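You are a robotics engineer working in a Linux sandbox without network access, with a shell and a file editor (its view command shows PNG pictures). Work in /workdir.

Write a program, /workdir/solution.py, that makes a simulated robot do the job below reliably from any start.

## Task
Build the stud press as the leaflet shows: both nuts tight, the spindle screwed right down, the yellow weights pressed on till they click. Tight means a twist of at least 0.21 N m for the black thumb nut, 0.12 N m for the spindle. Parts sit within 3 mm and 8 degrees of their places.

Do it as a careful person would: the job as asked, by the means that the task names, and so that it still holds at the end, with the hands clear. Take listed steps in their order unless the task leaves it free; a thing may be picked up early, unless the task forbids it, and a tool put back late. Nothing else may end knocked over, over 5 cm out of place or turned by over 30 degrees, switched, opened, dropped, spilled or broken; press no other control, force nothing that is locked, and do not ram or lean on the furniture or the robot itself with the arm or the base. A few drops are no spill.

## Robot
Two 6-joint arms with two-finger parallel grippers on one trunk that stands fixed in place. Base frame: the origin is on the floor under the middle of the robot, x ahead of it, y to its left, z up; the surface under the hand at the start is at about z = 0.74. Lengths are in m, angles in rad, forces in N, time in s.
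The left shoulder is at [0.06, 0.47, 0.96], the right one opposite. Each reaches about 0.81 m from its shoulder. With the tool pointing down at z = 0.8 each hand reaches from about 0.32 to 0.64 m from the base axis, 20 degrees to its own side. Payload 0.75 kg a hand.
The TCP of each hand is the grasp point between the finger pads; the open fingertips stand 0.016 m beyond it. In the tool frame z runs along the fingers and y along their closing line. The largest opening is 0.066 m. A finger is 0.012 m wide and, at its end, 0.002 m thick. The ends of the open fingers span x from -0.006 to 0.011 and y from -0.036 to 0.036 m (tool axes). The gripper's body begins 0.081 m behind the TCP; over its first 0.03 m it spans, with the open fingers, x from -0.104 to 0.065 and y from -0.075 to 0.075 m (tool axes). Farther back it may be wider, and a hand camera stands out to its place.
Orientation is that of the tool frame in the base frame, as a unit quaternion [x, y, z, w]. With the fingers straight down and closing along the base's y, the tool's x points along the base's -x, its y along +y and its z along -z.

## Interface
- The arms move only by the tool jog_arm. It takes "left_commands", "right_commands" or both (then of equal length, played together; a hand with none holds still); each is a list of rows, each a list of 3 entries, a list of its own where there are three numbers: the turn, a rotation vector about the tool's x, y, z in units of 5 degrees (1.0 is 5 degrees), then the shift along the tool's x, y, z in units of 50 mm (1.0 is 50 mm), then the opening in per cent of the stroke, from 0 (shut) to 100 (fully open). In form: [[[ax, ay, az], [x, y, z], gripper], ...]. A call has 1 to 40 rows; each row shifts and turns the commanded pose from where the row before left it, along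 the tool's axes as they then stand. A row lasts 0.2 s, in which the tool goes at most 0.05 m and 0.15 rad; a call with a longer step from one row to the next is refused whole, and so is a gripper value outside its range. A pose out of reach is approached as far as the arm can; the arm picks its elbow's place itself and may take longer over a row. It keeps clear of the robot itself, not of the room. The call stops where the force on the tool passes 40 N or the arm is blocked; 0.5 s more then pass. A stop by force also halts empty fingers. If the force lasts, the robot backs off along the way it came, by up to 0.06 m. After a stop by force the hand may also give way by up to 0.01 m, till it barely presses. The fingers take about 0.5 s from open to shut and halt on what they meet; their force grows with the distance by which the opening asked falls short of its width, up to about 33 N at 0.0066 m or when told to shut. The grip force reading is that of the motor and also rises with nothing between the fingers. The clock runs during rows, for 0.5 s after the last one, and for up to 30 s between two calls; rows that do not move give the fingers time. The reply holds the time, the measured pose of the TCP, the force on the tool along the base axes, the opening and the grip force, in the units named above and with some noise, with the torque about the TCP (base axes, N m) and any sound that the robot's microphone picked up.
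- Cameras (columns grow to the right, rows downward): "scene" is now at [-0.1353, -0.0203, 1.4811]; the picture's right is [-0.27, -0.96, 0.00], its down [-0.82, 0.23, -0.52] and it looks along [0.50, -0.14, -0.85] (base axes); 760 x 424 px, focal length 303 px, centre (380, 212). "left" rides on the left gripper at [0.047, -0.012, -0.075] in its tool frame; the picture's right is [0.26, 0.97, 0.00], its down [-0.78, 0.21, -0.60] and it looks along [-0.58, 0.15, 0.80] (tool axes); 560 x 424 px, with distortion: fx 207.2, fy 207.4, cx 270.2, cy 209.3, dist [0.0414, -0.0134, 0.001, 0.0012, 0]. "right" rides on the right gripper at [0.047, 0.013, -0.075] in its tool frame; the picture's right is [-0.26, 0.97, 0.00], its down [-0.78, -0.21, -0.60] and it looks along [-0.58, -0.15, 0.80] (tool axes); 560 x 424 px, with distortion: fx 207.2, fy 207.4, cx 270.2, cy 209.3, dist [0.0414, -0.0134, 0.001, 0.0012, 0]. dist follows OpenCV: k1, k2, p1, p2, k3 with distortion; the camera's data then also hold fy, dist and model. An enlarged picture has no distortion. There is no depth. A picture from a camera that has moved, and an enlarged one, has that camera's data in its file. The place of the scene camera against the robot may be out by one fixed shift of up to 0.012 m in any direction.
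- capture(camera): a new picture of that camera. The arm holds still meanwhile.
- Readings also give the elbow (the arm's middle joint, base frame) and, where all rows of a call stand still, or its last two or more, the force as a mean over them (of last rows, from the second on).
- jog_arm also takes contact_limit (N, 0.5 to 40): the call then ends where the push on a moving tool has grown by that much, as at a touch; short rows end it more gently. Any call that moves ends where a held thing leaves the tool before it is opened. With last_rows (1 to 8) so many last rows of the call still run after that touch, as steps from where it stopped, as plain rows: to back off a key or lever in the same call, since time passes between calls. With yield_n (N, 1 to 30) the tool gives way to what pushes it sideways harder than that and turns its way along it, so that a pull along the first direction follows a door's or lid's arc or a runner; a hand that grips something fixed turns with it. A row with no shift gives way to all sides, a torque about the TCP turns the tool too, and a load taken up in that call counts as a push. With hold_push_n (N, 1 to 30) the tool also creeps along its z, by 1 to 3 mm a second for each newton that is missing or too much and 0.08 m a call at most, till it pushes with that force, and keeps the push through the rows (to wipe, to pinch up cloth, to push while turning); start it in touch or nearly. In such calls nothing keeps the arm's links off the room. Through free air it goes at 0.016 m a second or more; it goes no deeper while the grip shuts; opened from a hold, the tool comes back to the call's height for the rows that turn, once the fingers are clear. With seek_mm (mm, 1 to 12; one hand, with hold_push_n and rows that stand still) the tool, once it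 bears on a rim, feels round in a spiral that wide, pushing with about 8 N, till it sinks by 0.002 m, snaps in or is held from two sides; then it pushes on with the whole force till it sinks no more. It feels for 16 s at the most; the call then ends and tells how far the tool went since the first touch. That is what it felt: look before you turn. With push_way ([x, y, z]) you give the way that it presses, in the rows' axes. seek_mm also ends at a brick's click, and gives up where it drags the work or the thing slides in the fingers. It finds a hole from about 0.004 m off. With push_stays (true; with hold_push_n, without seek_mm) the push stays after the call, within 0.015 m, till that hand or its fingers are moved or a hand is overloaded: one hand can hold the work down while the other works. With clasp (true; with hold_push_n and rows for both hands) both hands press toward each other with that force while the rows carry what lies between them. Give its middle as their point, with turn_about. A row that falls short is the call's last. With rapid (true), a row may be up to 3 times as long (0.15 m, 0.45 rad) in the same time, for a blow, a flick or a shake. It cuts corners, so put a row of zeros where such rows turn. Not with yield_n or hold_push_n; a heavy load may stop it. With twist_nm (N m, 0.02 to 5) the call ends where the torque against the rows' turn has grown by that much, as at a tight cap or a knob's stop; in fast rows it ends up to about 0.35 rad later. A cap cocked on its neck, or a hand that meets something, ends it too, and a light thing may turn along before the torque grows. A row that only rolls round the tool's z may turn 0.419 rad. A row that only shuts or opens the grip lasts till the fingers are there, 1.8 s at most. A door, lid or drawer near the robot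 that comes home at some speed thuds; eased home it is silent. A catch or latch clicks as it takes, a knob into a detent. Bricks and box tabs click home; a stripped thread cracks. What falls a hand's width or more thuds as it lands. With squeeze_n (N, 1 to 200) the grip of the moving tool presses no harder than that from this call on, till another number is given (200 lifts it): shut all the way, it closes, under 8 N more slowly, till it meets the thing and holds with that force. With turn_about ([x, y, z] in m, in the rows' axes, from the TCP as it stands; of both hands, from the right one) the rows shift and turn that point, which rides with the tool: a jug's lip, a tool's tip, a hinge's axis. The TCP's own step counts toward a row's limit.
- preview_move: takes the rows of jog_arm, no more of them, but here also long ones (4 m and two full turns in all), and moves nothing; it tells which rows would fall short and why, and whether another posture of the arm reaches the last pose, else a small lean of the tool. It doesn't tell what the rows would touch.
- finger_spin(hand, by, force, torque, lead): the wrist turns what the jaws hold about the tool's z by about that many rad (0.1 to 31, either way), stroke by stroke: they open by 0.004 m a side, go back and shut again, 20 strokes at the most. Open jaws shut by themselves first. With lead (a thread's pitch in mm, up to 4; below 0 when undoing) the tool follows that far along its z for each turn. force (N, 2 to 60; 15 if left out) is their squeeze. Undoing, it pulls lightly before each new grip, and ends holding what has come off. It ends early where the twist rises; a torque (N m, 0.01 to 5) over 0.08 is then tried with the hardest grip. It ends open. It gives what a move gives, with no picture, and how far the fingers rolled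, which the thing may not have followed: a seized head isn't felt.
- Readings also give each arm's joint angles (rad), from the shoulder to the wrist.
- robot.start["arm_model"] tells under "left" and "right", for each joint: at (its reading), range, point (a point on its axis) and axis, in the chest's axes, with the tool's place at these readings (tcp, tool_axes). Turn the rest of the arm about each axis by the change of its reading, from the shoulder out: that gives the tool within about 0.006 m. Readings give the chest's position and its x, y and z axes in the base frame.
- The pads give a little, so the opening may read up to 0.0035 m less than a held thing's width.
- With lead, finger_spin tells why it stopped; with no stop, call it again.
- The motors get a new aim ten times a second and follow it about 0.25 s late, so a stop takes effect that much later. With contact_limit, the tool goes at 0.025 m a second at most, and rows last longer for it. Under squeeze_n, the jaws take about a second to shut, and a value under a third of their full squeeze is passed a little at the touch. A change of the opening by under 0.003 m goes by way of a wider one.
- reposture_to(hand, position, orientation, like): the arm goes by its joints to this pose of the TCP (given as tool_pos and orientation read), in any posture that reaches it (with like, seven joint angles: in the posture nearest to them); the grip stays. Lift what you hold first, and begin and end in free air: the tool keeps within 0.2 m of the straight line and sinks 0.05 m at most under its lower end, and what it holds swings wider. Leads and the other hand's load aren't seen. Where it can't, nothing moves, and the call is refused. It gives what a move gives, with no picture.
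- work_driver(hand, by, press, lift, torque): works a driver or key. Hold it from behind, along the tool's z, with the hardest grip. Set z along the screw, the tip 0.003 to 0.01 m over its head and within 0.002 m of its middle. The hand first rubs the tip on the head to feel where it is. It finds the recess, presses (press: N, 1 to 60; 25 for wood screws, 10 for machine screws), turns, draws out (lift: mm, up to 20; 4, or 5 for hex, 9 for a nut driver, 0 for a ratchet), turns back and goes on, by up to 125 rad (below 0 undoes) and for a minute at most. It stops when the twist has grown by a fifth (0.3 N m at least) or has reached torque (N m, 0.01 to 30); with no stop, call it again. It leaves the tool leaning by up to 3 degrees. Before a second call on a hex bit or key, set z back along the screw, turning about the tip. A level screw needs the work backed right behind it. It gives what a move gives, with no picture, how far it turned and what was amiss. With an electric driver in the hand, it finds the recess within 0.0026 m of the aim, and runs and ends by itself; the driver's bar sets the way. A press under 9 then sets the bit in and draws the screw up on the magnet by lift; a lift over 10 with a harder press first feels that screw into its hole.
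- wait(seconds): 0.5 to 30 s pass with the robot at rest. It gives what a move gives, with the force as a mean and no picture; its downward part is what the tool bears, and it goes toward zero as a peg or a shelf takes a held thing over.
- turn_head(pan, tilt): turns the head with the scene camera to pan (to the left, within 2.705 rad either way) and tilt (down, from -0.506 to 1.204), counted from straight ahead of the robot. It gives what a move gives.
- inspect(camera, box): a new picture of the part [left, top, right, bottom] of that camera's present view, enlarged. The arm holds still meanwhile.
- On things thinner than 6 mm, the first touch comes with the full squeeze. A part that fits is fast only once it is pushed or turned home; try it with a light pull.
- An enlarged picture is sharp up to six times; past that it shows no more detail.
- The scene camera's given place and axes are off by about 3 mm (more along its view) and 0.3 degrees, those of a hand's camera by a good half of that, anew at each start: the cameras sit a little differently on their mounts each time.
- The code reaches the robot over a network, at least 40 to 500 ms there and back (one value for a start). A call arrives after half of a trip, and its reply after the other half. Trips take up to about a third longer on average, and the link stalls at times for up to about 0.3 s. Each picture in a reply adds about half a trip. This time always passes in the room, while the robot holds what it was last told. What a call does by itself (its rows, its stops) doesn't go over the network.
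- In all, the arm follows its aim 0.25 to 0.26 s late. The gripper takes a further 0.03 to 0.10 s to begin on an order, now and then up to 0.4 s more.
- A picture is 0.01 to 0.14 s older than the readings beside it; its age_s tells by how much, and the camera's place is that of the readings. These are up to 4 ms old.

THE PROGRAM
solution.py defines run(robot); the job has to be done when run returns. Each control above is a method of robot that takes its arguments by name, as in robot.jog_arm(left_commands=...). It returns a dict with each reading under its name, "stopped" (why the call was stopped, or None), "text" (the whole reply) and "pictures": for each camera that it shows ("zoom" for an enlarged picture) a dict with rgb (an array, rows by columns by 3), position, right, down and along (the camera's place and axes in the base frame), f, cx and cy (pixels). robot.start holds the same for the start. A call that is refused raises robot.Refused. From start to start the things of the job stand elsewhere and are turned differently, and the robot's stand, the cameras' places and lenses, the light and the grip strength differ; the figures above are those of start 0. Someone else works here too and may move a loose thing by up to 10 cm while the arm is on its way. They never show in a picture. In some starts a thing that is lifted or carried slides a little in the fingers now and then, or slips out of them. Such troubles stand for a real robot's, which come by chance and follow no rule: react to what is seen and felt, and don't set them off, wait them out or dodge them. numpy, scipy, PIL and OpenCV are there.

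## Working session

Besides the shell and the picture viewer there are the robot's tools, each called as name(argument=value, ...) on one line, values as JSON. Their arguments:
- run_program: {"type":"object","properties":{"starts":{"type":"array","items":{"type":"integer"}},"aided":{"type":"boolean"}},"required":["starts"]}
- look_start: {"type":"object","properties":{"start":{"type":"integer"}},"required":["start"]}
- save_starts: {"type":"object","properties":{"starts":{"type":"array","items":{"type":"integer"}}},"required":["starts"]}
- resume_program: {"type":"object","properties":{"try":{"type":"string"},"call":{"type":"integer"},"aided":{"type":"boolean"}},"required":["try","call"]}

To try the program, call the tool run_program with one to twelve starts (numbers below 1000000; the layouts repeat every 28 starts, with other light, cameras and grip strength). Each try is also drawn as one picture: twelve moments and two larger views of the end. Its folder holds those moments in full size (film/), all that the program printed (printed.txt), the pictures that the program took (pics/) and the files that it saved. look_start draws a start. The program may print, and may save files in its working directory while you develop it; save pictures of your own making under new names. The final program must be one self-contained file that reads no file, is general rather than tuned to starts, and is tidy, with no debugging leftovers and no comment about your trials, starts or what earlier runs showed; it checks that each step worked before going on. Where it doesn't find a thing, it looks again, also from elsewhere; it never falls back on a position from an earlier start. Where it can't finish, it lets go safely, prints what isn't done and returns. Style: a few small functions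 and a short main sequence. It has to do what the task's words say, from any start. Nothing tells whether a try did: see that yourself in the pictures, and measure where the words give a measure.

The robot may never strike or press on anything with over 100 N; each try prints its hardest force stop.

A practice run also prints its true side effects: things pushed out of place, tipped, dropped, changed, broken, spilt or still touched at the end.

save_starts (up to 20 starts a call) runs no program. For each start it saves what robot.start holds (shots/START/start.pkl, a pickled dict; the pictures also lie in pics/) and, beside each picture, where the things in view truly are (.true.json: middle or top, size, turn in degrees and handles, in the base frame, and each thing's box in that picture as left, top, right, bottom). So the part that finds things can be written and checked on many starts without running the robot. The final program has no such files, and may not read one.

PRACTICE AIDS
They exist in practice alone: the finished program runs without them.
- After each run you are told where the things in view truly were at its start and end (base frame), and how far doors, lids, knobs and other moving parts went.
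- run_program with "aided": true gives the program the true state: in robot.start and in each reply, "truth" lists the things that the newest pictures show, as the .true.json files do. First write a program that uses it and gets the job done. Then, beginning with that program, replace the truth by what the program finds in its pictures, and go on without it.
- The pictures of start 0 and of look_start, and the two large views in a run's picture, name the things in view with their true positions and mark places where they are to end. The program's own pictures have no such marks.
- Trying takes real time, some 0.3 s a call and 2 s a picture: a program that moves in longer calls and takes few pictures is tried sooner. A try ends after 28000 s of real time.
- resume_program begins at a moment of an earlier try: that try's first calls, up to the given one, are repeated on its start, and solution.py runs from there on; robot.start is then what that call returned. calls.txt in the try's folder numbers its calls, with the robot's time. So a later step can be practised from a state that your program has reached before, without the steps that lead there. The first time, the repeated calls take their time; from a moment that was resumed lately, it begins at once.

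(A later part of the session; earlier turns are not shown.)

run_program(starts=[44,46,47,51,52,69,54,55])

```text
start 44: the program ran to its end; ended at 1875 s after 1261 calls; force stops 0; side effects: none; picture: runs/042_start44/film.png
truly, at the start (base frame, m): press bed middle [0.479, 0.007, 0.817], turned -91.0 degrees; black anvil die middle [0.485, 0.199, 0.783], turned -91.0 degrees; white fence bar middle [0.621, -0.099, 0.748], turned -101.0 degrees; ram plate middle [0.29, 0.248, 0.746], turned -117.0 degrees; steel punch die middle [0.298, 0.27, 0.777], turned 97.0 degrees; blue cross bar middle [0.383, 0.215, 0.748], turned -95.0 degrees; red rubber spring middle [0.382, 0.079, 0.762], turned -74.0 degrees; brass guide bush middle [0.293, -0.066, 0.748], turned 11.0 degrees; thick washer middle [0.36, -0.291, 0.755], turned -85.0 degrees; red rubber spring middle [0.326, -0.224, 0.762], turned 168.0 degrees; brass guide bush middle [0.343, -0.012, 0.748], turned -123.0 degrees; thick washer middle [0.416, -0.287, 0.755], turned -85.0 degrees; black thumb nut middle [0.254, -0.18, 0.747], turned 18.0 degrees; black thumb nut middle [0.37, -0.147, 0.747], turned 100.0 degrees; spindle middle [0.44, 0.422, 0.751], turned 41.0 degrees; yellow fly weight middle [0.591, -0.195, 0.753], turned -19.0 degrees
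truly, at the end (base frame, m): press bed middle [0.306, -0.024, 0.817], turned -178.0 degrees; white fence bar middle [0.308, -0.061, 0.77], turned -178.0 degrees; ram plate middle [0.307, -0.019, 0.818], turned -179.0 degrees; steel punch die middle [0.306, -0.019, 0.819], turned 52.0 degrees; blue cross bar middle [0.307, -0.018, 0.87], turned 2.0 degrees; red rubber spring middle [0.248, -0.02, 0.784], turned 168.0 degrees; thick washer middle [0.364, -0.016, 0.878], turned -118.0 degrees; red rubber spring middle [0.364, -0.016, 0.784], turned 170.0 degrees; thick washer middle [0.248, -0.02, 0.878], turned -74.0 degrees; black thumb nut middle [0.248, -0.02, 0.887], turned -1.0 degrees; black thumb nut middle [0.364, -0.016, 0.887], turned 88.0 degrees; spindle middle [0.307, -0.018, 0.886], turned -178.0 degrees; yellow fly weight middle [0.259, -0.019, 0.929], turned -32.0 degrees; yellow fly weight middle [0.355, -0.016, 0.929], turned -63.0 degrees; neck section middle [0.3, -0.49, 0.75], turned -60.0 degrees; hip section middle [0.31, -0.61, 0.758], turned -90.0 degrees
That didn't work: the punch isn't where it was
The press is built.

start 46: the program ran to its end; ended at 1967 s after 1132 calls; force stops 0; side effects: none; picture: runs/042_start46/film.png
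truly, at the start (base frame, m): press bed middle [0.428, 0.067, 0.817], turned 88.0 degrees; black anvil die middle [0.466, 0.303, 0.783], turned -103.0 degrees; white fence bar middle [0.279, 0.105, 0.748], turned 63.0 degrees; ram plate middle [0.31, 0.395, 0.746], turned 122.0 degrees; steel punch die middle [0.51, 0.491, 0.776], turned 93.0 degrees; blue cross bar middle [0.4, 0.35, 0.748], turned -90.0 degrees; red rubber spring middle [0.621, 0.061, 0.762], turned -109.0 degrees; brass guide bush middle [0.291, 0.018, 0.748], turned 165.0 degrees; thick washer middle [0.292, -0.19, 0.755], turned -91.0 degrees; red rubber spring middle [0.432, -0.118, 0.762], turned -144.0 degrees; brass guide bush middle [0.324, -0.129, 0.748], turned 90.0 degrees; thick washer middle [0.348, -0.191, 0.755], turned -91.0 degrees; black thumb nut middle [0.252, -0.043, 0.747], turned 105.0 degrees; black thumb nut middle [0.262, -0.108, 0.747], turned -61.0 degrees; spindle middle [0.497, 0.44, 0.787], turned -13.0 degrees; yellow fly weight middle [0.441, -0.208, 0.753], turned 2.0 degrees
truly, at the end (base frame, m): press bed middle [0.339, 0.01, 0.817], turned 32.0 degrees; black anvil die middle [0.343, 0.005, 0.763], turned -88.0 degrees; white fence bar middle [0.32, 0.043, 0.77], turned 32.0 degrees; ram plate middle [0.343, 0.004, 0.818], turned -148.0 degrees; blue cross bar middle [0.343, 0.005, 0.87], turned -148.0 degrees; red rubber spring middle [0.392, 0.036, 0.784], turned 162.0 degrees; red rubber spring middle [0.294, -0.025, 0.784], turned -157.0 degrees; black thumb nut middle [0.293, -0.026, 0.887], turned 118.0 degrees; black thumb nut middle [0.392, 0.036, 0.887], turned 175.0 degrees; spindle middle [0.343, 0.005, 0.886], turned 33.0 degrees; yellow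 fly weight middle [0.303, -0.02, 0.929], turned 34.0 degrees; yellow fly weight middle [0.384, 0.031, 0.929], turned -146.0 degrees; hip section middle [0.31, -0.51, 0.758], turned -90.0 degrees; neck section middle [0.3, -0.39, 0.75], turned -60.0 degrees; wooden top knob middle [0.405, -0.52, 0.755], turned 90.0 degrees; rib section middle [0.41, -0.38, 0.754], turned -110.0 degrees
The press is built.

start 47: the program ran to its end; ended at 2330 s after 1331 calls; force stops 0; side effects: none; picture: runs/042_start47/film.png
truly, at the start (base frame, m): press bed middle [0.454, 0.019, 0.817], turned -89.0 degrees; black anvil die middle [0.475, 0.226, 0.783], turned -87.0 degrees; white fence bar middle [0.492, -0.178, 0.748], turned -27.0 degrees; ram plate middle [0.301, 0.205, 0.746], turned 55.0 degrees; steel punch die middle [0.551, 0.049, 0.765], turned -96.0 degrees; blue cross bar middle [0.299, 0.363, 0.748], turned 133.0 degrees; red rubber spring middle [0.35, -0.053, 0.762], turned 131.0 degrees; brass guide bush middle [0.622, -0.067, 0.748], turned 41.0 degrees; thick washer middle [0.383, -0.335, 0.755], turned -98.0 degrees; red rubber spring middle [0.581, -0.155, 0.762], turned 13.0 degrees; brass guide bush middle [0.259, -0.002, 0.748], turned 20.0 degrees; thick washer middle [0.439, -0.343, 0.755], turned -98.0 degrees; black thumb nut middle [0.245, -0.112, 0.747], turned 10.0 degrees; black thumb nut middle [0.324, -0.204, 0.747], turned -41.0 degrees; spindle middle [0.423, 0.45, 0.751], turned 168.0 degrees; yellow fly weight middle [0.499, -0.33, 0.753], turned -93.0 degrees
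truly, at the end (base frame, m): press bed middle [0.349, 0.008, 0.817], turned -75.0 degrees; black anvil die middle [0.343, 0.007, 0.763], turned -90.0 degrees; white fence bar middle [0.386, 0.018, 0.77], turned -75.0 degrees; ram plate middle [0.344, 0.007, 0.818], turned -75.0 degrees; steel punch die middle [0.344, 0.007, 0.819], turned -54.0 degrees; blue cross bar middle [0.344, 0.006, 0.87], turned 105.0 degrees; red rubber spring middle [0.358, -0.05, 0.784], turned 160.0 degrees; brass guide bush middle [0.358, -0.049, 0.815], turned 11.0 degrees; red rubber spring middle [0.329, 0.063, 0.784], turned 27.0 degrees; black thumb nut middle [0.358, -0.049, 0.887], turned -33.0 degrees; black thumb nut middle [0.329, 0.063, 0.887], turned 16.0 degrees; spindle middle [0.344, 0.006, 0.887], turned 102.0 degrees; yellow fly weight middle [0.334, 0.053, 0.929], turned 145.0 degrees; yellow fly weight middle [0.354, -0.041, 0.929], turned -61.0 degrees; neck section middle [0.3, -0.49, 0.75], turned -60.0 degrees; hip section middle [0.31, -0.61, 0.758], turned -90.0 degrees
That didn't work: the ram plate slipped out of the fingers
That didn't work: the fingers missed the punch
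That didn't work: the punch isn't where it was
That didn't work: the nut slipped out of the fingers
The press is built.

start 51: the program ran to its end; ended at 1596 s after 1124 calls; force stops 0; side effects: none; picture: runs/042_start51/film.png
truly, at the start (base frame, m): press bed middle [0.482, 0.04, 0.817], turned -89.0 degrees; black anvil die middle [0.51, 0.201, 0.783], turned -92.0 degrees; white fence bar middle [0.314, 0.052, 0.748], turned -43.0 degrees; ram plate middle [0.325, 0.235, 0.746], turned -107.0 degrees; steel punch die middle [0.59, -0.061, 0.765], turned -52.0 degrees; blue cross bar middle [0.402, 0.275, 0.748], turned -92.0 degrees; red rubber spring middle [0.312, -0.173, 0.762], turned 16.0 degrees; brass guide bush middle [0.506, -0.097, 0.748], turned -72.0 degrees; thick washer middle [0.378, -0.301, 0.755], turned -67.0 degrees; red rubber spring middle [0.53, -0.219, 0.762], turned 107.0 degrees; brass guide bush middle [0.243, -0.273, 0.748], turned -128.0 degrees; thick washer middle [0.43, -0.279, 0.755], turned -67.0 degrees; black thumb nut middle [0.308, -0.023, 0.747], turned 42.0 degrees; black thumb nut middle [0.408, -0.11, 0.747], turned 25.0 degrees; spindle middle [0.453, 0.307, 0.753], turned -143.0 degrees; yellow fly weight middle [0.476, -0.16, 0.753], turned -53.0 degrees
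truly, at the end (base frame, m): press bed middle [0.307, 0.022, 0.817], turned -175.0 degrees; white fence bar middle [0.31, -0.016, 0.77], turned 5.0 degrees; ram plate middle [0.307, 0.027, 0.818], turned 5.0 degrees; blue cross bar middle [0.307, 0.027, 0.87], turned 5.0 degrees; red rubber spring middle [0.249, 0.023, 0.784], turned 155.0 degrees; red rubber spring middle [0.364, 0.033, 0.784], turned 156.0 degrees; thick washer middle [0.364, 0.033, 0.878], turned 20.0 degrees; black thumb nut middle [0.364, 0.032, 0.887], turned -3.0 degrees; black thumb nut middle [0.249, 0.023, 0.887], turned -18.0 degrees; spindle middle [0.307, 0.027, 0.886], turned 5.0 degrees; yellow fly weight middle [0.259, 0.023, 0.929], turned -48.0 degrees; yellow fly weight middle [0.355, 0.032, 0.929], turned 122.0 degrees; neck section middle [0.3, -0.49, 0.75], turned -60.0 degrees; hip section middle [0.31, -0.61, 0.758], turned -90.0 degrees; rib section middle [0.41, -0.48, 0.754], turned -110.0 degrees; wooden top knob middle [0.405, -0.62, 0.755], turned 90.0 degrees
The press is built.

start 52: the program ran to its end; ended at 1590 s after 1150 calls; force stops 0; side effects: none; picture: runs/042_start52/film.png
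truly, at the start (base frame, m): press bed middle [0.465, -0.072, 0.817], turned 61.0 degrees; black anvil die middle [0.52, 0.078, 0.783], turned -88.0 degrees; white fence bar middle [0.293, 0.096, 0.748], turned 33.0 degrees; ram plate middle [0.37, 0.34, 0.746], turned 103.0 degrees; steel punch die middle [0.405, 0.368, 0.765], turned 31.0 degrees; blue cross bar middle [0.424, 0.131, 0.748], turned -98.0 degrees; red rubber spring middle [0.397, -0.23, 0.762], turned -19.0 degrees; brass guide bush middle [0.35, -0.442, 0.748], turned 67.0 degrees; thick washer middle [0.376, -0.365, 0.755], turned -83.0 degrees; red rubber spring middle [0.679, -0.158, 0.762], turned 118.0 degrees; brass guide bush middle [0.241, -0.125, 0.748], turned 61.0 degrees; thick washer middle [0.432, -0.359, 0.755], turned -83.0 degrees; black thumb nut middle [0.312, -0.059, 0.747], turned 70.0 degrees; black thumb nut middle [0.312, -0.179, 0.747], turned 38.0 degrees; spindle middle [0.528, 0.385, 0.751], turned -75.0 degrees; yellow fly weight middle [0.322, -0.266, 0.753], turned -80.0 degrees
truly, at the end (base frame, m): press bed middle [0.327, 0.0, 0.817], turned -50.0 degrees; black anvil die middle [0.323, -0.003, 0.763], turned -126.0 degrees; white fence bar middle [0.356, 0.024, 0.77], turned -50.0 degrees; ram plate middle [0.323, -0.004, 0.818], turned 129.0 degrees; steel punch die middle [0.323, -0.003, 0.819], turned 10.0 degrees; blue cross bar middle [0.323, -0.003, 0.87], turned -50.0 degrees; red rubber spring middle [0.286, 0.041, 0.784], turned 114.0 degrees; brass guide bush middle [0.286, 0.041, 0.815], turned 32.0 degrees; thick washer middle [0.359, -0.048, 0.878], turned -51.0 degrees; red rubber spring middle [0.359, -0.048, 0.784], turned 82.0 degrees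; brass guide bush middle [0.36, -0.048, 0.815], turned 66.0 degrees; thick washer middle [0.286, 0.041, 0.878], turned -6.0 degrees; black thumb nut middle [0.286, 0.041, 0.887], turned 106.0 degrees; black thumb nut middle [0.36, -0.048, 0.887], turned 16.0 degrees; spindle middle [0.323, -0.003, 0.886], turned 132.0 degrees; yellow fly weight middle [0.291, 0.033, 0.929], turned -129.0 degrees
That didn't work: the cross bar slipped out of the fingers
The press is built.

start 69: the program ran to its end; ended at 1522 s after 1127 calls; force stops 0; side effects: none; picture: runs/042_start69/film.png
truly, at the start (base frame, m): press bed middle [0.398, 0.015, 0.817], turned 113.0 degrees; black anvil die middle [0.487, 0.193, 0.783], turned -90.0 degrees; white fence bar middle [0.273, 0.095, 0.748], turned 98.0 degrees; ram plate middle [0.312, 0.438, 0.746], turned -6.0 degrees; steel punch die middle [0.43, 0.234, 0.751], turned -88.0 degrees; blue cross bar middle [0.35, 0.286, 0.748], turned -89.0 degrees; red rubber spring middle [0.4, -0.258, 0.762], turned -158.0 degrees; brass guide bush middle [0.321, -0.296, 0.748], turned -115.0 degrees; thick washer middle [0.251, -0.238, 0.755], turned -77.0 degrees; red rubber spring middle [0.425, -0.197, 0.762], turned 113.0 degrees; brass guide bush middle [0.515, -0.233, 0.748], turned 81.0 degrees; thick washer middle [0.305, -0.226, 0.755], turned -77.0 degrees; black thumb nut middle [0.323, -0.12, 0.747], turned -137.0 degrees; black thumb nut middle [0.444, -0.131, 0.747], turned 48.0 degrees; spindle middle [0.487, 0.333, 0.787], turned 0.0 degrees; yellow fly weight middle [0.463, -0.319, 0.753], turned -62.0 degrees
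truly, at the end (base frame, m): press bed middle [0.316, -0.011, 0.817], turned 103.0 degrees; black anvil die middle [0.322, -0.01, 0.763], turned -107.0 degrees; white fence bar middle [0.278, -0.019, 0.77], turned 103.0 degrees; ram plate middle [0.322, -0.01, 0.818], turned 103.0 degrees; steel punch die middle [0.323, -0.01, 0.819], turned 9.0 degrees; blue cross bar middle [0.323, -0.01, 0.87], turned 103.0 degrees; red rubber spring middle [0.309, 0.046, 0.784], turned -113.0 degrees; red rubber spring middle [0.335, -0.065, 0.784], turned 141.0 degrees; brass guide bush middle [0.335, -0.066, 0.815], turned 78.0 degrees; black thumb nut middle [0.309, 0.047, 0.887], turned 97.0 degrees; black thumb nut middle [0.335, -0.066, 0.887], turned 13.0 degrees; spindle middle [0.323, -0.01, 0.887], turned -70.0 degrees; yellow fly weight middle [0.339, -0.055, 0.93], turned -117.0 degrees; yellow fly weight middle [0.307, 0.035, 0.929], turned -138.0 degrees; neck section middle [0.3, -0.44, 0.75], turned -60.0 degrees; hip section middle [0.31, -0.56, 0.758], turned -90.0 degrees
The press is built.

start 54: the program ran to its end; ended at 4024 s after 2735 calls; force stops 0; side effects: none; picture: runs/042_start54/film.png
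truly, at the start (base frame, m): press bed middle [0.496, -0.009, 0.817], turned -90.0 degrees; black anvil die middle [0.566, 0.152, 0.783], turned -86.0 degrees; white fence bar middle [0.376, -0.122, 0.748], turned 137.0 degrees; ram plate middle [0.393, 0.308, 0.746], turned 89.0 degrees; steel punch die middle [0.297, 0.25, 0.765], turned -92.0 degrees; blue cross bar middle [0.469, 0.197, 0.748], turned -95.0 degrees; red rubber spring middle [0.32, -0.264, 0.762], turned -53.0 degrees; brass guide bush middle [0.303, -0.101, 0.748], turned -45.0 degrees; thick washer middle [0.434, -0.393, 0.755], turned -70.0 degrees; red rubber spring middle [0.538, -0.192, 0.762], turned -124.0 degrees; brass guide bush middle [0.357, -0.001, 0.748], turned -39.0 degrees; thick washer middle [0.486, -0.374, 0.755], turned -70.0 degrees; black thumb nut middle [0.324, -0.206, 0.747], turned 39.0 degrees; black thumb nut middle [0.398, -0.195, 0.747], turned -141.0 degrees; spindle middle [0.544, 0.367, 0.751], turned -115.0 degrees; yellow fly weight middle [0.502, -0.292, 0.753], turned 76.0 degrees
truly, at the end (base frame, m): press bed middle [0.33, 0.03, 0.817], turned 2.0 degrees; white fence bar middle [0.328, 0.067, 0.77], turned 2.0 degrees; ram plate middle [0.331, 0.024, 0.818], turned -177.0 degrees; blue cross bar middle [0.331, 0.023, 0.87], turned -178.0 degrees; red rubber spring middle [0.389, 0.026, 0.784], turned 9.0 degrees; red rubber spring middle [0.273, 0.021, 0.784], turned 1.0 degrees; black thumb nut middle [0.389, 0.026, 0.887], turned -23.0 degrees; black thumb nut middle [0.273, 0.021, 0.887], turned -169.0 degrees; spindle middle [0.544, 0.367, 0.751], turned -115.0 degrees; yellow fly weight middle [0.502, -0.292, 0.753], turned 76.0 degrees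; yellow fly weight middle [0.553, -0.295, 0.753], turned 92.0 degrees; neck section middle [0.35, -0.54, 0.75], turned -60.0 degrees; hip section middle [0.36, -0.66, 0.758], turned -90.0 degrees; rib section middle [0.46, -0.53, 0.754], turned -110.0 degrees; washer rest middle [0.459, -0.384, 0.748], turned -70.0 degrees
That didn't work: neither hand can take the anvil
That didn't work: neither hand can take the bush
That didn't work: the cross bar slipped out of the fingers
That didn't work: the cross bar slipped out of the fingers
That didn't work: the nut slipped out of the fingers
That didn't work: the nut doesn't screw down
That didn't work: the nut doesn't screw down
That didn't work: the nut doesn't screw down
That didn't work: the nut doesn't screw down
That didn't work: the nut doesn't screw down
That didn't work: the nut doesn't screw down
That didn't work: the nut doesn't screw down
That didn't work: the nut doesn't screw down
That didn't work: the nut doesn't screw down
Not done: nut, spindle, weight, weight

start 55: the program ran to its end; ended at 2286 s after 1269 calls; force stops 0; side effects: none; picture: runs/042_start55/film.png
truly, at the start (base frame, m): press bed middle [0.458, 0.011, 0.817], turned -92.0 degrees; black anvil die middle [0.477, 0.207, 0.783], turned -96.0 degrees; white fence bar middle [0.288, 0.119, 0.748], turned 13.0 degrees; ram plate middle [0.29, 0.242, 0.746], turned -87.0 degrees; steel punch die middle [0.331, 0.349, 0.765], turned 94.0 degrees; blue cross bar middle [0.379, 0.234, 0.748], turned -102.0 degrees; red rubber spring middle [0.44, -0.184, 0.762], turned 132.0 degrees; brass guide bush middle [0.559, -0.265, 0.748], turned -114.0 degrees; thick washer middle [0.284, -0.313, 0.755], turned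 -121.0 degrees; red rubber spring middle [0.361, -0.043, 0.762], turned 115.0 degrees; brass guide bush middle [0.596, -0.012, 0.748], turned -98.0 degrees; thick washer middle [0.332, -0.342, 0.755], turned -121.0 degrees; black thumb nut middle [0.284, 0.02, 0.747], turned 125.0 degrees; black thumb nut middle [0.246, -0.162, 0.747], turned 122.0 degrees; spindle middle [0.49, 0.347, 0.787], turned -6.0 degrees; yellow fly weight middle [0.397, -0.126, 0.753], turned -109.0 degrees
truly, at the end (base frame, m): press bed middle [0.315, -0.006, 0.817], turned -123.0 degrees; black anvil die middle [0.31, -0.003, 0.763], turned -48.0 degrees; white fence bar middle [0.347, -0.026, 0.77], turned 57.0 degrees; ram plate middle [0.31, -0.003, 0.818], turned 58.0 degrees; blue cross bar middle [0.309, -0.003, 0.87], turned -122.0 degrees; red rubber spring middle [0.341, 0.047, 0.784], turned -170.0 degrees; red rubber spring middle [0.278, -0.051, 0.784], turned 66.0 degrees; black thumb nut middle [0.341, 0.046, 0.887], turned 116.0 degrees; black thumb nut middle [0.278, -0.052, 0.887], turned 131.0 degrees; spindle middle [0.309, -0.003, 0.886], turned 57.0 degrees; yellow fly weight middle [0.283, -0.043, 0.929], turned -50.0 degrees; yellow fly weight middle [0.335, 0.038, 0.929], turned -58.0 degrees; neck section middle [0.3, -0.49, 0.75], turned -60.0 degrees; hip section middle [0.31, -0.61, 0.758], turned -90.0 degrees; rib section middle [0.41, -0.48, 0.754], turned -110.0 degrees; washer rest middle [0.308, -0.328, 0.748], turned -121.0 degrees
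That didn't work: the spring isn't where it was
That didn't work: the bush slipped out of the fingers
The press is built.
```

```bash
cd /workdir; cat src/l_screw.py; wc -l runs/042_start54/calls.txt; head -3 runs/042_start54/calls.txt | cut -c1-300; ls runs/042_start54 runs/042_start54/pics | head -20; ls runs/042_start54/pics | wc -l
```

```text
# ---------------------------------------------------------------- screwing down

ROLL, LIFT = 2.9, 0.02
TWISTS = {"nut": (0.3, 0.3, 0.3, 0.27, 0.27, 0.25, 0.25, 0.25, 0.23, 0.23, 0.23, 0.23), "spindle": (0.17,) * 5}


def stroke_start(arm, thing):
    """The readings at which the hand grips a threaded part from above with the most roll ahead of it."""
    postures = [arm.posture(T @ holds(thing.kind)[0].grip) for T in turns(thing.kind, thing.T)]
    found = min((q for q in postures if q is not None and arm.wound(q) > -ROLL), key=arm.wound, default=None)
    if found is None:
        raise Trouble(f"the {arm.name} hand can't turn the {thing.kind}")
    return found


def height_of(cell, arm, thing):
    """Measures a threaded part; gives its height over its seat."""
    if not measure(cell, arm, thing, spreads(1, 3, 0, 8 * (thing.kind not in ROUND))):
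        if thing.T[2, 3] > thing.fitted.place(cell)[2, 3] + thing.fitted.thread - 2 * MM:
            thing.fitted, thing.doubted = None, True
        raise Trouble(f"the {thing.kind} isn't where it was")
    return thing.T[2, 3] - thing.fitted.place(cell)[2, 3]


def stroke(arm, thing, most, rate, twist, **options):
    """From just above, grips a threaded part, turns it on and lets go; says whether that twist was reached.

    With hold_push_n the part is first pressed onto its thread.
    """
    hold, start = holds(thing.kind)[0], stroke_start(arm, thing)
    T = arm.tool_at(start)
    arm.settle(arm.drawn_in(pose(T[:3, 3] + EZ * (LIFT + 2 * MM), arm.tool[:3, :3])), 6, 3.5, 5, 3)
    arm.roll(arm.wound(start) - arm.wound())
    arm.settle(raised(T, LIFT - 2 * MM), 2.5, 5, 3, 2)
    arm.move(T, stride=0.008)
    arm.settle(T, 1, 1.8, 1.5, 4)
    if arm.tool[2, 3] > T[2, 3] + 5 * MM:
        raise Trouble(f"the fingers don't get down round the {thing.kind}")
    arm.grip(0)
    arm.stand(1)
    if abs(arm.gap - hold.width) > 4 * MM:
        raise Trouble(f"the fingers missed the {thing.kind}")
    if options:
        arm.stand(8, **options)
    before = arm.tool
    arm.roll(min(most, ROLL - arm.wound()), rate, twist_nm=twist, **options)
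    reached = "torque" in (arm.reply["stopped"] or "")
    thing.T = raised(thing.T, arm.tool[2, 3] - before[2, 3]) @ turned(EZ, heading(arm.tool) - heading(before))
    arm.grip(hold.opening)
    arm.move(arm.drawn_in(raised(arm.tool, LIFT + 2 * MM + (thing.T @ hold.grip)[2, 3] - arm.tool[2, 3])), stride=0.01)
    return reached


def run_down(cell, arm, thing):
    """Turns a threaded part in long strokes until it meets its seat."""
    height = height_of(cell, arm, thing)
    for _ in range(16):
        push = {"hold_push_n": 3} if height > thing.fitted.thread - 1.5 * MM else {}
        met = stroke(arm, thing, 2 * ROLL if thing.kind in ROUND else np.pi, 0.3, 0.1, **push)
        height = height_of(cell, arm, thing)
        if met and height < 3 * MM:
            return
    raise Trouble(f"the {thing.kind} doesn't screw down")


def tighten(cell, arm, thing):
    """Short, slow strokes until the twist has been felt twice."""
    felt = 0
    for twist in TWISTS[thing.kind]:
        felt += stroke(arm, thing, 0.45, 0.05, twist)
        height_of(cell, arm, thing)
        if felt == 2:
            return
    raise Trouble(f"the {thing.kind} doesn't get tight")


def line_up(cell, arm, spindle):
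    """Tightens the spindle a little more if that brings its handle into line with the cross bar."""
    for _ in range(2):
        short = wrapped(heading(spindle.T) - heading(cell.bed.T), np.pi)
        if 3 * DEG < short < 25 * DEG:
            stroke(arm, spindle, short + 0.08, 0.05, 0.33)
            height_of(cell, arm, spindle)


def screw_down(cell, thing):
    hold = holds(thing.kind)[0]
    arm = min(cell.arms, key=lambda arm: arm.stretch(raised(thing.T @ hold.grip, LIFT)))
    arm.opening = hold.opening
    travel(cell, arm, raised(arm.tool_at(stroke_start(arm, thing)), LIFT))
    run_down(cell, arm, thing)
    tighten(cell, arm, thing)
    if thing.kind == "spindle":
        line_up(cell, arm, thing)
    thing.T = upright(*thing.fitted.place(cell)[:3, 3], heading(thing.T))
2735 runs/042_start54/calls.txt
1 2.4 s jog_arm
2 4.5 s jog_arm
3 5.7 s turn_head
runs/042_start54:
calls.txt
film
film.png
pics
printed.txt
solution.py

runs/042_start54/pics:
000_left.json
000_left.png
000_right.json
000_right.png
000_scene.json
000_scene.png
005_scene.json
005_scene.png
006_zoom.json
006_zoom.png
007_zoom.json
1378
```

View /workdir/runs/042_start54/film.png

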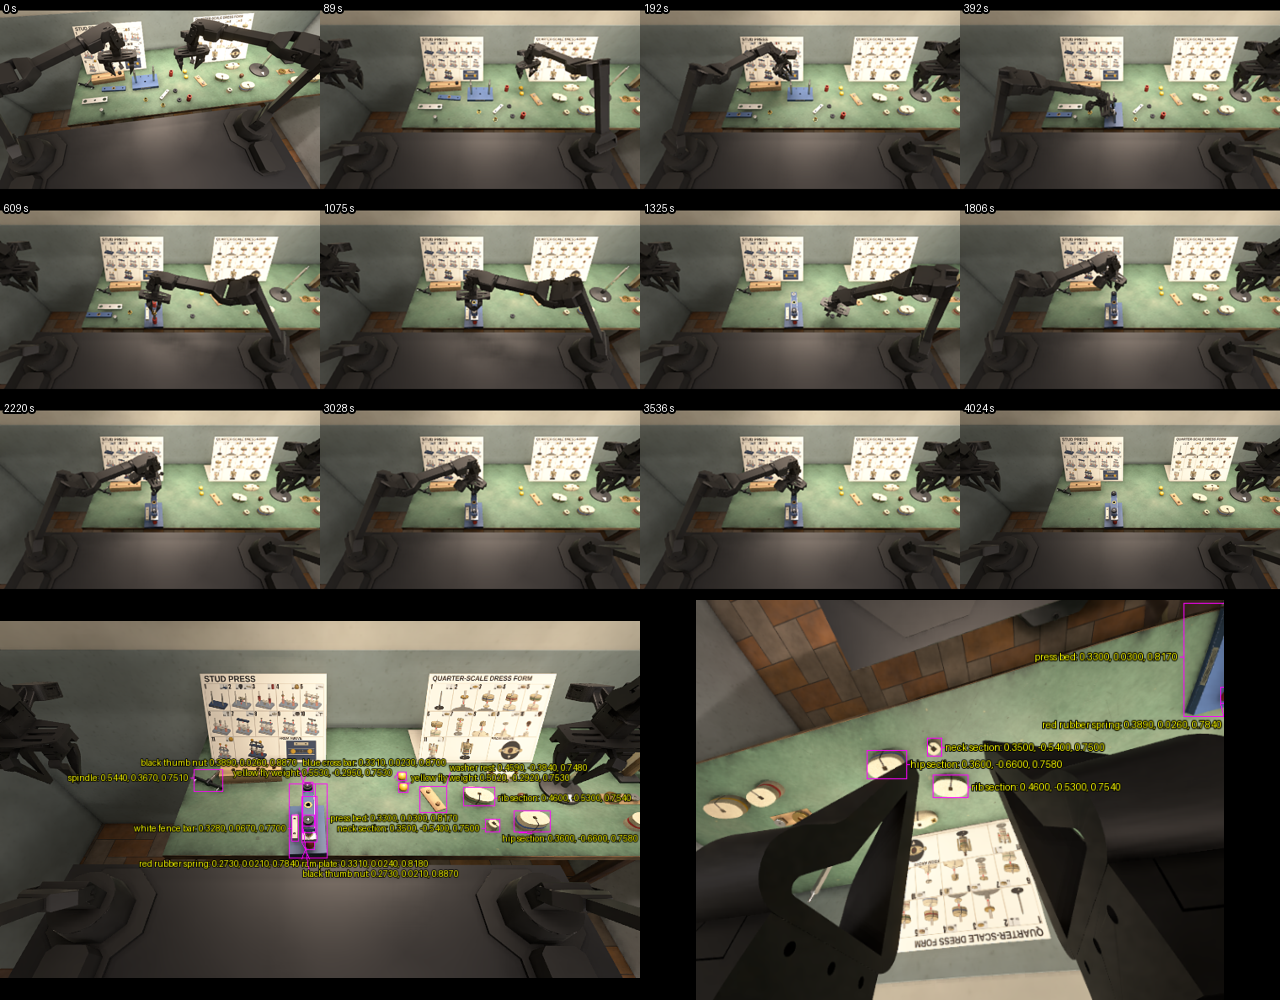

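```bash
cd /workdir; awk '$2>1690 && $2<1900 {printf "%s:%s:%s ", $1,$2,substr($4,1,3)}' runs/042_start54/calls.txt | fold -w 200; echo; cat src/e_arm.py
```

```text
1138:1696.1:jog 1139:1696.1:cap 1140:1696.4:ins 1141:1697.7:jog 1142:1698.5:jog 1143:1699.8:jog 1144:1700.5:jog 1145:1701.3:jog 1146:1702.2:jog 1147:1703.0:jog 1148:1707.6:jog 1149:1708.6:jog 1150:170
9.5:jog 1151:1709.6:cap 1152:1709.9:ins 1153:1711.1:jog 1154:1714.7:jog 1155:1715.9:jog 1156:1716.7:jog 1157:1717.6:jog 1158:1718.4:jog 1159:1723.0:jog 1160:1723.9:jog 1161:1725.3:jog 1162:1725.4:cap 
1163:1725.7:ins 1164:1729.9:jog 1165:1730.7:jog 1166:1731.9:jog 1167:1732.7:jog 1168:1733.6:jog 1169:1734.4:jog 1170:1739.0:jog 1171:1739.9:jog 1172:1741.1:jog 1173:1741.2:cap 1174:1741.4:ins 1175:174
5.4:jog 1176:1746.2:jog 1177:1747.5:jog 1178:1748.2:jog 1179:1749.2:jog 1180:1750.0:jog 1181:1754.5:jog 1182:1755.8:jog 1183:1757.0:jog 1184:1757.0:cap 1185:1757.3:ins 1186:1758.6:jog 1187:1762.2:jog 
1188:1763.3:jog 1189:1764.1:jog 1190:1765.0:jog 1191:1766.0:jog 1192:1766.7:jog 1193:1771.3:jog 1194:1772.3:jog 1195:1773.4:jog 1196:1773.5:cap 1197:1773.8:ins 1198:1777.9:jog 1199:1778.8:jog 1200:178
0.0:jog 1201:1780.8:jog 1202:1781.5:jog 1203:1782.5:jog 1204:1783.3:jog 1205:1787.8:jog 1206:1789.2:jog 1207:1790.4:jog 1208:1790.5:cap 1209:1790.7:ins 1210:1794.9:jog 1211:1795.7:jog 1212:1796.8:jog 
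1213:1797.7:jog 1214:1799.1:jog 1215:1799.8:jog 1216:1804.4:jog 1217:1805.4:jog 1218:1806.3:jog 1219:1806.4:cap 1220:1806.7:ins 1221:1808.0:jog 1222:1808.7:jog 1223:1812.3:jog 1224:1813.5:jog 1225:181
4.3:jog 1226:1815.3:jog 1227:1816.0:jog 1228:1820.6:jog 1229:1822.4:jog 1230:1823.6:jog 1231:1823.7:cap 1232:1823.9:ins 1233:1828.0:jog 1234:1828.8:jog 1235:1830.0:jog 1236:1830.9:jog 1237:1831.8:jog 
1238:1836.4:jog 1239:1838.2:jog 1240:1839.5:jog 1241:1839.6:cap 1242:1839.9:ins 1243:1844.0:jog 1244:1845.0:jog 1245:1846.2:jog 1246:1846.9:jog 1247:1847.9:jog 1248:1848.7:jog 1249:1853.2:jog 1250:185
5.0:jog 1251:1856.2:jog 1252:1856.3:cap 1253:1856.6:ins 1254:1860.6:jog 1255:1861.4:jog 1256:1862.6:jog 1257:1863.3:jog 1258:1864.1:jog 1259:1865.1:jog 1260:1865.8:jog 1261:1870.4:jog 1262:1871.4:jog 
1263:1872.6:jog 1264:1872.7:cap 1265:1872.9:ins 1266:1877.1:jog 1267:1877.8:jog 1268:1879.0:jog 1269:1879.9:jog 1270:1880.8:jog 1271:1881.8:jog 1272:1886.4:jog 1273:1887.4:jog 1274:1888.3:jog 1275:188
8.4:cap 1276:1888.6:ins 1277:1892.8:jog 1278:1893.5:jog 1279:1894.8:jog 1280:1895.8:jog 1281:1896.5:jog 


# ---------------------------------------------------------------- the arms

JOINTS = [0, 1, 3, 4, 5, 6]
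DEAD_BAND = np.array([5.6, 15.3, 11, 3.4, 4.2, 6.2]) * 1e-3
SAG = np.array([0, -17, -12, 0, 1.5, 0]) * 1e-3
SAG_RANGE = np.array([3, 10, 9, 5, 5, 4]) * 1e-3
STROKE = 0.066
PLACE_FIRST = np.diag([1, 1, 1, 0.03, 0.03, 0.03])


class Arm:
    """One arm: its kinematics, their calibration, and moves that allow for the joints' friction."""

    def __init__(self, robot, name):
        self.robot, self.name, self.side = robot, name, 1 if name == "left" else -1
        model, chest = robot.start["arm_model"][name], np.array(robot.start["chest position"])
        self.rest, limits = (np.array(model[k])[JOINTS] for k in ("at", "range"))
        self.low, self.high = limits[:, 0] + 0.05, limits[:, 1] - 0.05
        self.low[4], self.high[1] = 0.04, limits[1, 1] - 0.005
        self.axes = unit(np.array(model["axis"])[JOINTS])
        self.points = np.array(model["point"])[JOINTS] + chest
        self.rest_tool = pose(model["tcp"] + chest, square_axes(model["tool_axes"]))
        self.read_mount = inverse(self.rest_tool) @ View(robot.start["pictures"][name]).T
        self.mount, self.offsets, self.fix = self.read_mount, np.zeros(6), np.eye(4)
        self.sag, self.opening, self.bench_tone = SAG, STROKE, None
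        self.load = self.hold = self.load_pose = self.gripped_pose = None
        self.snapped = False
        self.note(robot.start)
        self.command, self.lost = self.q + SAG, np.ones(6, bool)

    def chain(self, q):
        """The tool pose at the joint angles q, with each joint's axis and a point on it."""
        R, t, axes, points = np.eye(3), np.zeros(3), np.empty((6, 3)), np.empty((6, 3))
        for k in range(6):
            axes[k], points[k] = R @ self.axes[k], R @ self.points[k] + t
            R = R @ rot(self.axes[k] * (q[k] - self.rest[k]))
            t = points[k] - R @ self.points[k]
        return pose(t, R) @ self.rest_tool, axes, points

    def jacobian(self, q):
        T, axes, points = self.chain(q)
        return T, np.vstack([np.cross(axes, T[:3, 3] - points).T, axes.T])

    def tool_at(self, q):
        return self.fix @ self.chain(q + self.offsets)[0]

    @property
    def tool(self):
        return self.tool_at(self.q)

    def joints_for(self, T, q):
        """The readings near q that put the tool at T, or None if it is out of reach."""
        if self.stretch(T) > 0.993:
            return None
        for _ in range(25):
            now, J = self.jacobian(q + self.offsets)
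            step = np.linalg.solve(J.T @ J + 1e-6 * np.eye(6), J.T @ difference(inverse(self.fix) @ T, now))
            q = q + step / max(1, abs(step).max() / 0.5)
            if abs(step).max() < 2e-4:
                q[5] = wrapped(q[5])
                return q if self.spare(q).min() > 0 else None
        return None

    def joints_passing(self, T, q):
        """Readings near q that put the tool at T's place, turned as nearly like T as the joints allow."""
        for _ in range(12):
            now, J = self.jacobian(q + self.offsets)
            J, error, step, free = PLACE_FIRST @ J, PLACE_FIRST @ difference(inverse(self.fix) @ T, now), np.zeros(6), np.ones(6, bool)
            for _ in range(2):
                K = J * free
                step += np.linalg.solve(K.T @ K + 1e-6 * np.eye(6), K.T @ (error - J @ step))
                step /= max(1, abs(step).max() / 0.4)
                free[:5] &= self.spare(q + step)[:5] >= 0
                step[:5] = ((q + step).clip(self.low, self.high) - q)[:5]
            q = q + step
            if abs(step).max() < 1e-3:
                break
        return q.clip(self.low, self.high)

    def spare(self, q):
        """How far each joint is from the end of its range."""
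        return np.minimum(q - self.low, self.high - q)

    def posture(self, T):
        """The readings that put the tool at T in the arm's usual posture, or None."""
        q, out = np.array([0, 0.5, 1.1, 0, 1.4, 0]), self.outreach(T)
        if self.stretch(T) > 0.993 or norm(out[:2]) < 0.17:
            return None
        for k, now in ((0, lambda U: self.outreach(U)), (5, lambda U: U[:3, 0])):
            U, axes, _ = self.chain(q)
            q[k] = np.arctan2(np.cross(now(U), now(T)) @ axes[k], np.cross(now(U), axes[k]) @ np.cross(now(T), axes[k]))
        return self.joints_for(T, q)

    def outreach(self, T):
        """From the shoulder to the wrist, with the tool at T."""
        return carry(inverse(self.fix) @ T @ inverse(self.rest_tool), self.points[4]) - self.points[1]

    def stretch(self, T):
        return norm(self.outreach(T)) / self.span

    def drawn_in(self, T):
        """T, moved toward the shoulder as far as it takes to reach it."""
        out = self.outreach(T)
        excess = norm(out[:2]) - np.sqrt(max((0.975 * self.span) ** 2 - out[2] ** 2, 0))
        return pose(T[:3, 3] - unit(out * (1, 1, 0)) * max(excess, 0), T[:3, :3])

    def bodies(self, q, gap):
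        """The shapes of hand, forearm and load, with their poses."""
        T, (_, _, points) = self.tool_at(q), self.chain(q + self.offsets)
        along = unit(points[3] - points[4])
        across = unit(np.cross(EZ, along))
        found = [(hand_shape(round(gap / MM), 3), T), (FOREARM, pose(points[4], np.column_stack([across, np.cross(along, across), along])))]
        return found + ([(self.load.shape, T @ self.load_pose)] if self.load else [])

    @property
    def span(self):
        return norm(self.points[2] - self.points[1]) + norm(self.points[4] - self.points[2])

    def wound(self, q=None):
        """How far the wrist is rolled in the direction that screws things down."""
        return -self.side * (self.q if q is None else q)[5]

    def joints_behind(self, T, q, turn_noise):
        """Joint readings q, sharpened by the tool pose T that was read with them."""
        now, J = self.jacobian(q)
        weights = np.r_[[1 / 6e-5] * 3, [1 / turn_noise] * 3][:, None] ** 2
        return q + np.linalg.solve(J.T @ (weights * J) + np.eye(6) / 6e-4 ** 2,
                                   (weights * J).T @ difference(T, now))

    def note(self, reply):
        self.reply = reply
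        read = pose(self.read("tool_pos"), from_quaternion(self.read("orientation")))
        self.q = self.joints_behind(read, self.read("joint angles")[JOINTS], 7e-4)
        self.gap = float(self.read("finger_gap"))
        return reply

    def read(self, what):
        return np.array(self.reply[f"{self.name}_{what}"])

    def play(self, rows, **options):
        """Runs rows (turn, shift); says whether they ran to their end."""
        percent = float(np.clip(100 * self.opening / STROKE, 0, 100))
        rows = [[list(turn / (5 * DEG)), list(shift / 0.05), percent] for turn, shift in rows]
        stopped = self.note(self.robot.jog_arm(**{self.name + "_commands": rows}, **options))["stopped"]
        self.snapped |= any(sound in self.reply["text"].partition("heard")[2] for sound in ("snap", "click"))
        if stopped or "hold_push_n" in options or "out of reach" in self.reply["text"]:
            self.command, self.lost = self.q + self.sag, np.ones(6, bool)
        if self.load and self.gap < self.hold.width - 6 * MM:
            kind, self.load = self.load.kind, None
            raise Trouble(f"the {kind} slipped out of the fingers")
        return not stopped

    def stand(self, count=1, **options):
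        return self.play([(np.zeros(3), np.zeros(3))] * count, **options)

    def push(self, force):
        return self.stand(10, hold_push_n=force, push_way=list(-self.tool[2, :3]))

    def roll(self, by, rate=0.4, **options):
        count = int(abs(by) / rate) + 1
        self.command = self.command - np.eye(6)[5] * self.side * by
        return self.play([(EZ * by / count, np.zeros(3))] * count, **options)

    def follow(self, path, still=0, free=True, **options):
        """Goes through the joint readings in path, leading each joint by its dead band. Free moves teach the sag."""
        rows, aim, way, mark, turning = [], self.chain(self.command)[0], np.zeros(6), self.q, self.q
        for q in path:
            now = np.where(abs(q - mark) > 6e-4, np.sign(q - mark), way)
            way, mark, turning = now, np.where(abs(q - mark) > 6e-4, q, mark), np.where(now == way, turning, mark)
            self.command = q + self.sag + 0.88 * way * DEAD_BAND
            step = difference(self.chain(self.command)[0], aim)
            count = int(max(norm(step[:3]) / 0.049, norm(step[3:]) / 0.149)) + 1
            for _ in range(count):
                rows.append((aim[:3, :3].T @ step[3:] / count, aim[:3, :3].T @ step[:3] / count))
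                aim = nudged(aim, step / count)
        rows += [(np.zeros(3), np.zeros(3))] * still
        if not all(self.play(rows[begin:begin + 40], **options) for begin in range(0, len(rows), 40)):
            return False
        if free:
            lag, slid = self.command - self.sag - self.q, way * (self.q - turning) > 1.5e-3
            slid |= (way == 0) & (abs(self.q - turning) > 3e-3)
            miss = lag - np.where(slid, np.sign(self.q - turning) * DEAD_BAND, lag.clip(-DEAD_BAND, DEAD_BAND))
            miss *= np.where(self.lost, 1, 0.25 if len(path) < 3 else 0.6)
            sag = np.where(self.lost, self.sag, (self.sag + miss).clip(SAG - SAG_RANGE, SAG + SAG_RANGE))
            self.command, self.sag, self.lost = self.command - miss + sag - self.sag, sag, self.lost & ~slid
        return True

    def line(self, goal, q=None, stride=0.03, end=None):
        """Joint readings for a straight move of the tool from q to goal, or None."""
        q = self.q if q is None else q
        end = self.joints_for(goal, q) if end is None else end
        if end is None:
            return None
        start, first, path = self.tool_at(q)[:3, 3], q, []
        count = int(max(norm(goal[:3, 3] - start) / stride, abs(end - q)[[0, 3, 5]].max() / 0.11,
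                        norm(difference(goal, self.tool_at(q))[3:]) / 0.11)) + 1
        for part in np.arange(1, count) / count:
            between = first + part * (end - first)
            T = pose(start + part * (goal[:3, 3] - start), self.tool_at(between)[:3, :3])
            path.append(self.joints_passing(T, between) if self.stretch(T) < 0.999 else between)
        return path + [end]

    def move(self, goal, stride=0.03, **options):
        path = self.line(goal, stride=stride)
        if path is None:
            raise Trouble(f"the {self.name} hand can't reach there")
        return self.follow(path, **options)

    def withdraw(self, goal, stride):
        """Moves to goal, or as near to it as the arm gets."""
        goal = self.drawn_in(goal)
        end = self.joints_passing(goal, self.q)
        return self.follow(self.line(self.tool_at(end), stride=stride, end=end))

    def nudge(self, goal, scale, **options):
        """A short move to goal, give or take scale, with as few joints as may be: those at rest don't waver."""
        error, J = difference(goal, self.tool) / scale, self.jacobian(self.q)[1] / scale[:, None]
        for joints in ([1], [3, 5], [1, 3, 5], [3, 4, 5], [1, 3, 4, 5], [0, 1, 3, 4, 5]):
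            step = np.zeros(6)
            step[joints] = np.linalg.lstsq(J[:, joints], error, rcond=None)[0]
            if norm(error - J @ step) < 0.9:
                return self.follow([self.q + step], **options)
        return self.move(goal, **options)

    def settle(self, goal, across, along, turn, tries=8):
        """Corrects until the tool is at goal, within so many mm across and up, and degrees."""
        scale = spreads(across, along, turn, turn).diagonal()
        for _ in range(tries):
            error = difference(goal, self.tool) / scale
            if max(norm(error[:2]), abs(error[2]), norm(error[3:])) < 1:
                return True
            self.nudge(goal, scale)
        return False

    def grip(self, opening, **options):
        self.opening = opening
        return self.stand(**options)

    @property
    def shape(self):
        return hand_shape(round(self.gap / MM))

    def mask(self, view):
        for finger in self.shape.solids[:4]:
            pixels = view.project(carry(view.T @ inverse(self.mount), np.vstack(finger.edge_points)))
            cv2.fillConvexPoly(view.blocked, cv2.convexHull(pixels.round().astype(np.int32)), 1)
        view.blocked = cv2.dilate(view.blocked, np.ones((int(view.focal[0] / 80) * 2 + 3,) * 2, np.uint8))
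        return view

    def snap(self):
        """A picture of the hand camera, posed by the calibrated arm."""
        view = View(self.robot.capture(camera=self.name)["pictures"][self.name])
        self.q = self.joints_behind(view.T @ inverse(self.read_mount), self.q, 1e-4)
        view.T = self.chain(self.q + self.offsets)[0] @ self.mount
        if self.bench_tone is not None:
            view.bench_tone = self.bench_tone
        return self.mask(view)

    def look(self, bench):
        """A picture of the hand camera, posed by the bench's grain, which also corrects the tool's pose."""
        view = self.snap()
        expected = view.T
        if not bench.locate(view, [5]):
            view.T = self.fix @ expected
        self.fix = view.T @ inverse(expected)
        return view

    def zoom(self, view, point, radius):
        """An enlarged picture round a point, taken from where view was."""
        half = np.clip(radius * view.focal[0] / norm(point - view.eye) * 1.2, 36, 150) * np.array([4 / 3, 1])
        middle = np.clip(view.project(point), half, view.size - half)
        box = [int(v) for v in np.r_[middle - half, middle + half]]
        close = View(self.robot.inspect(camera=self.name, box=box)["pictures"]["zoom"])
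        close.T = view.T
        return self.mask(close)
```

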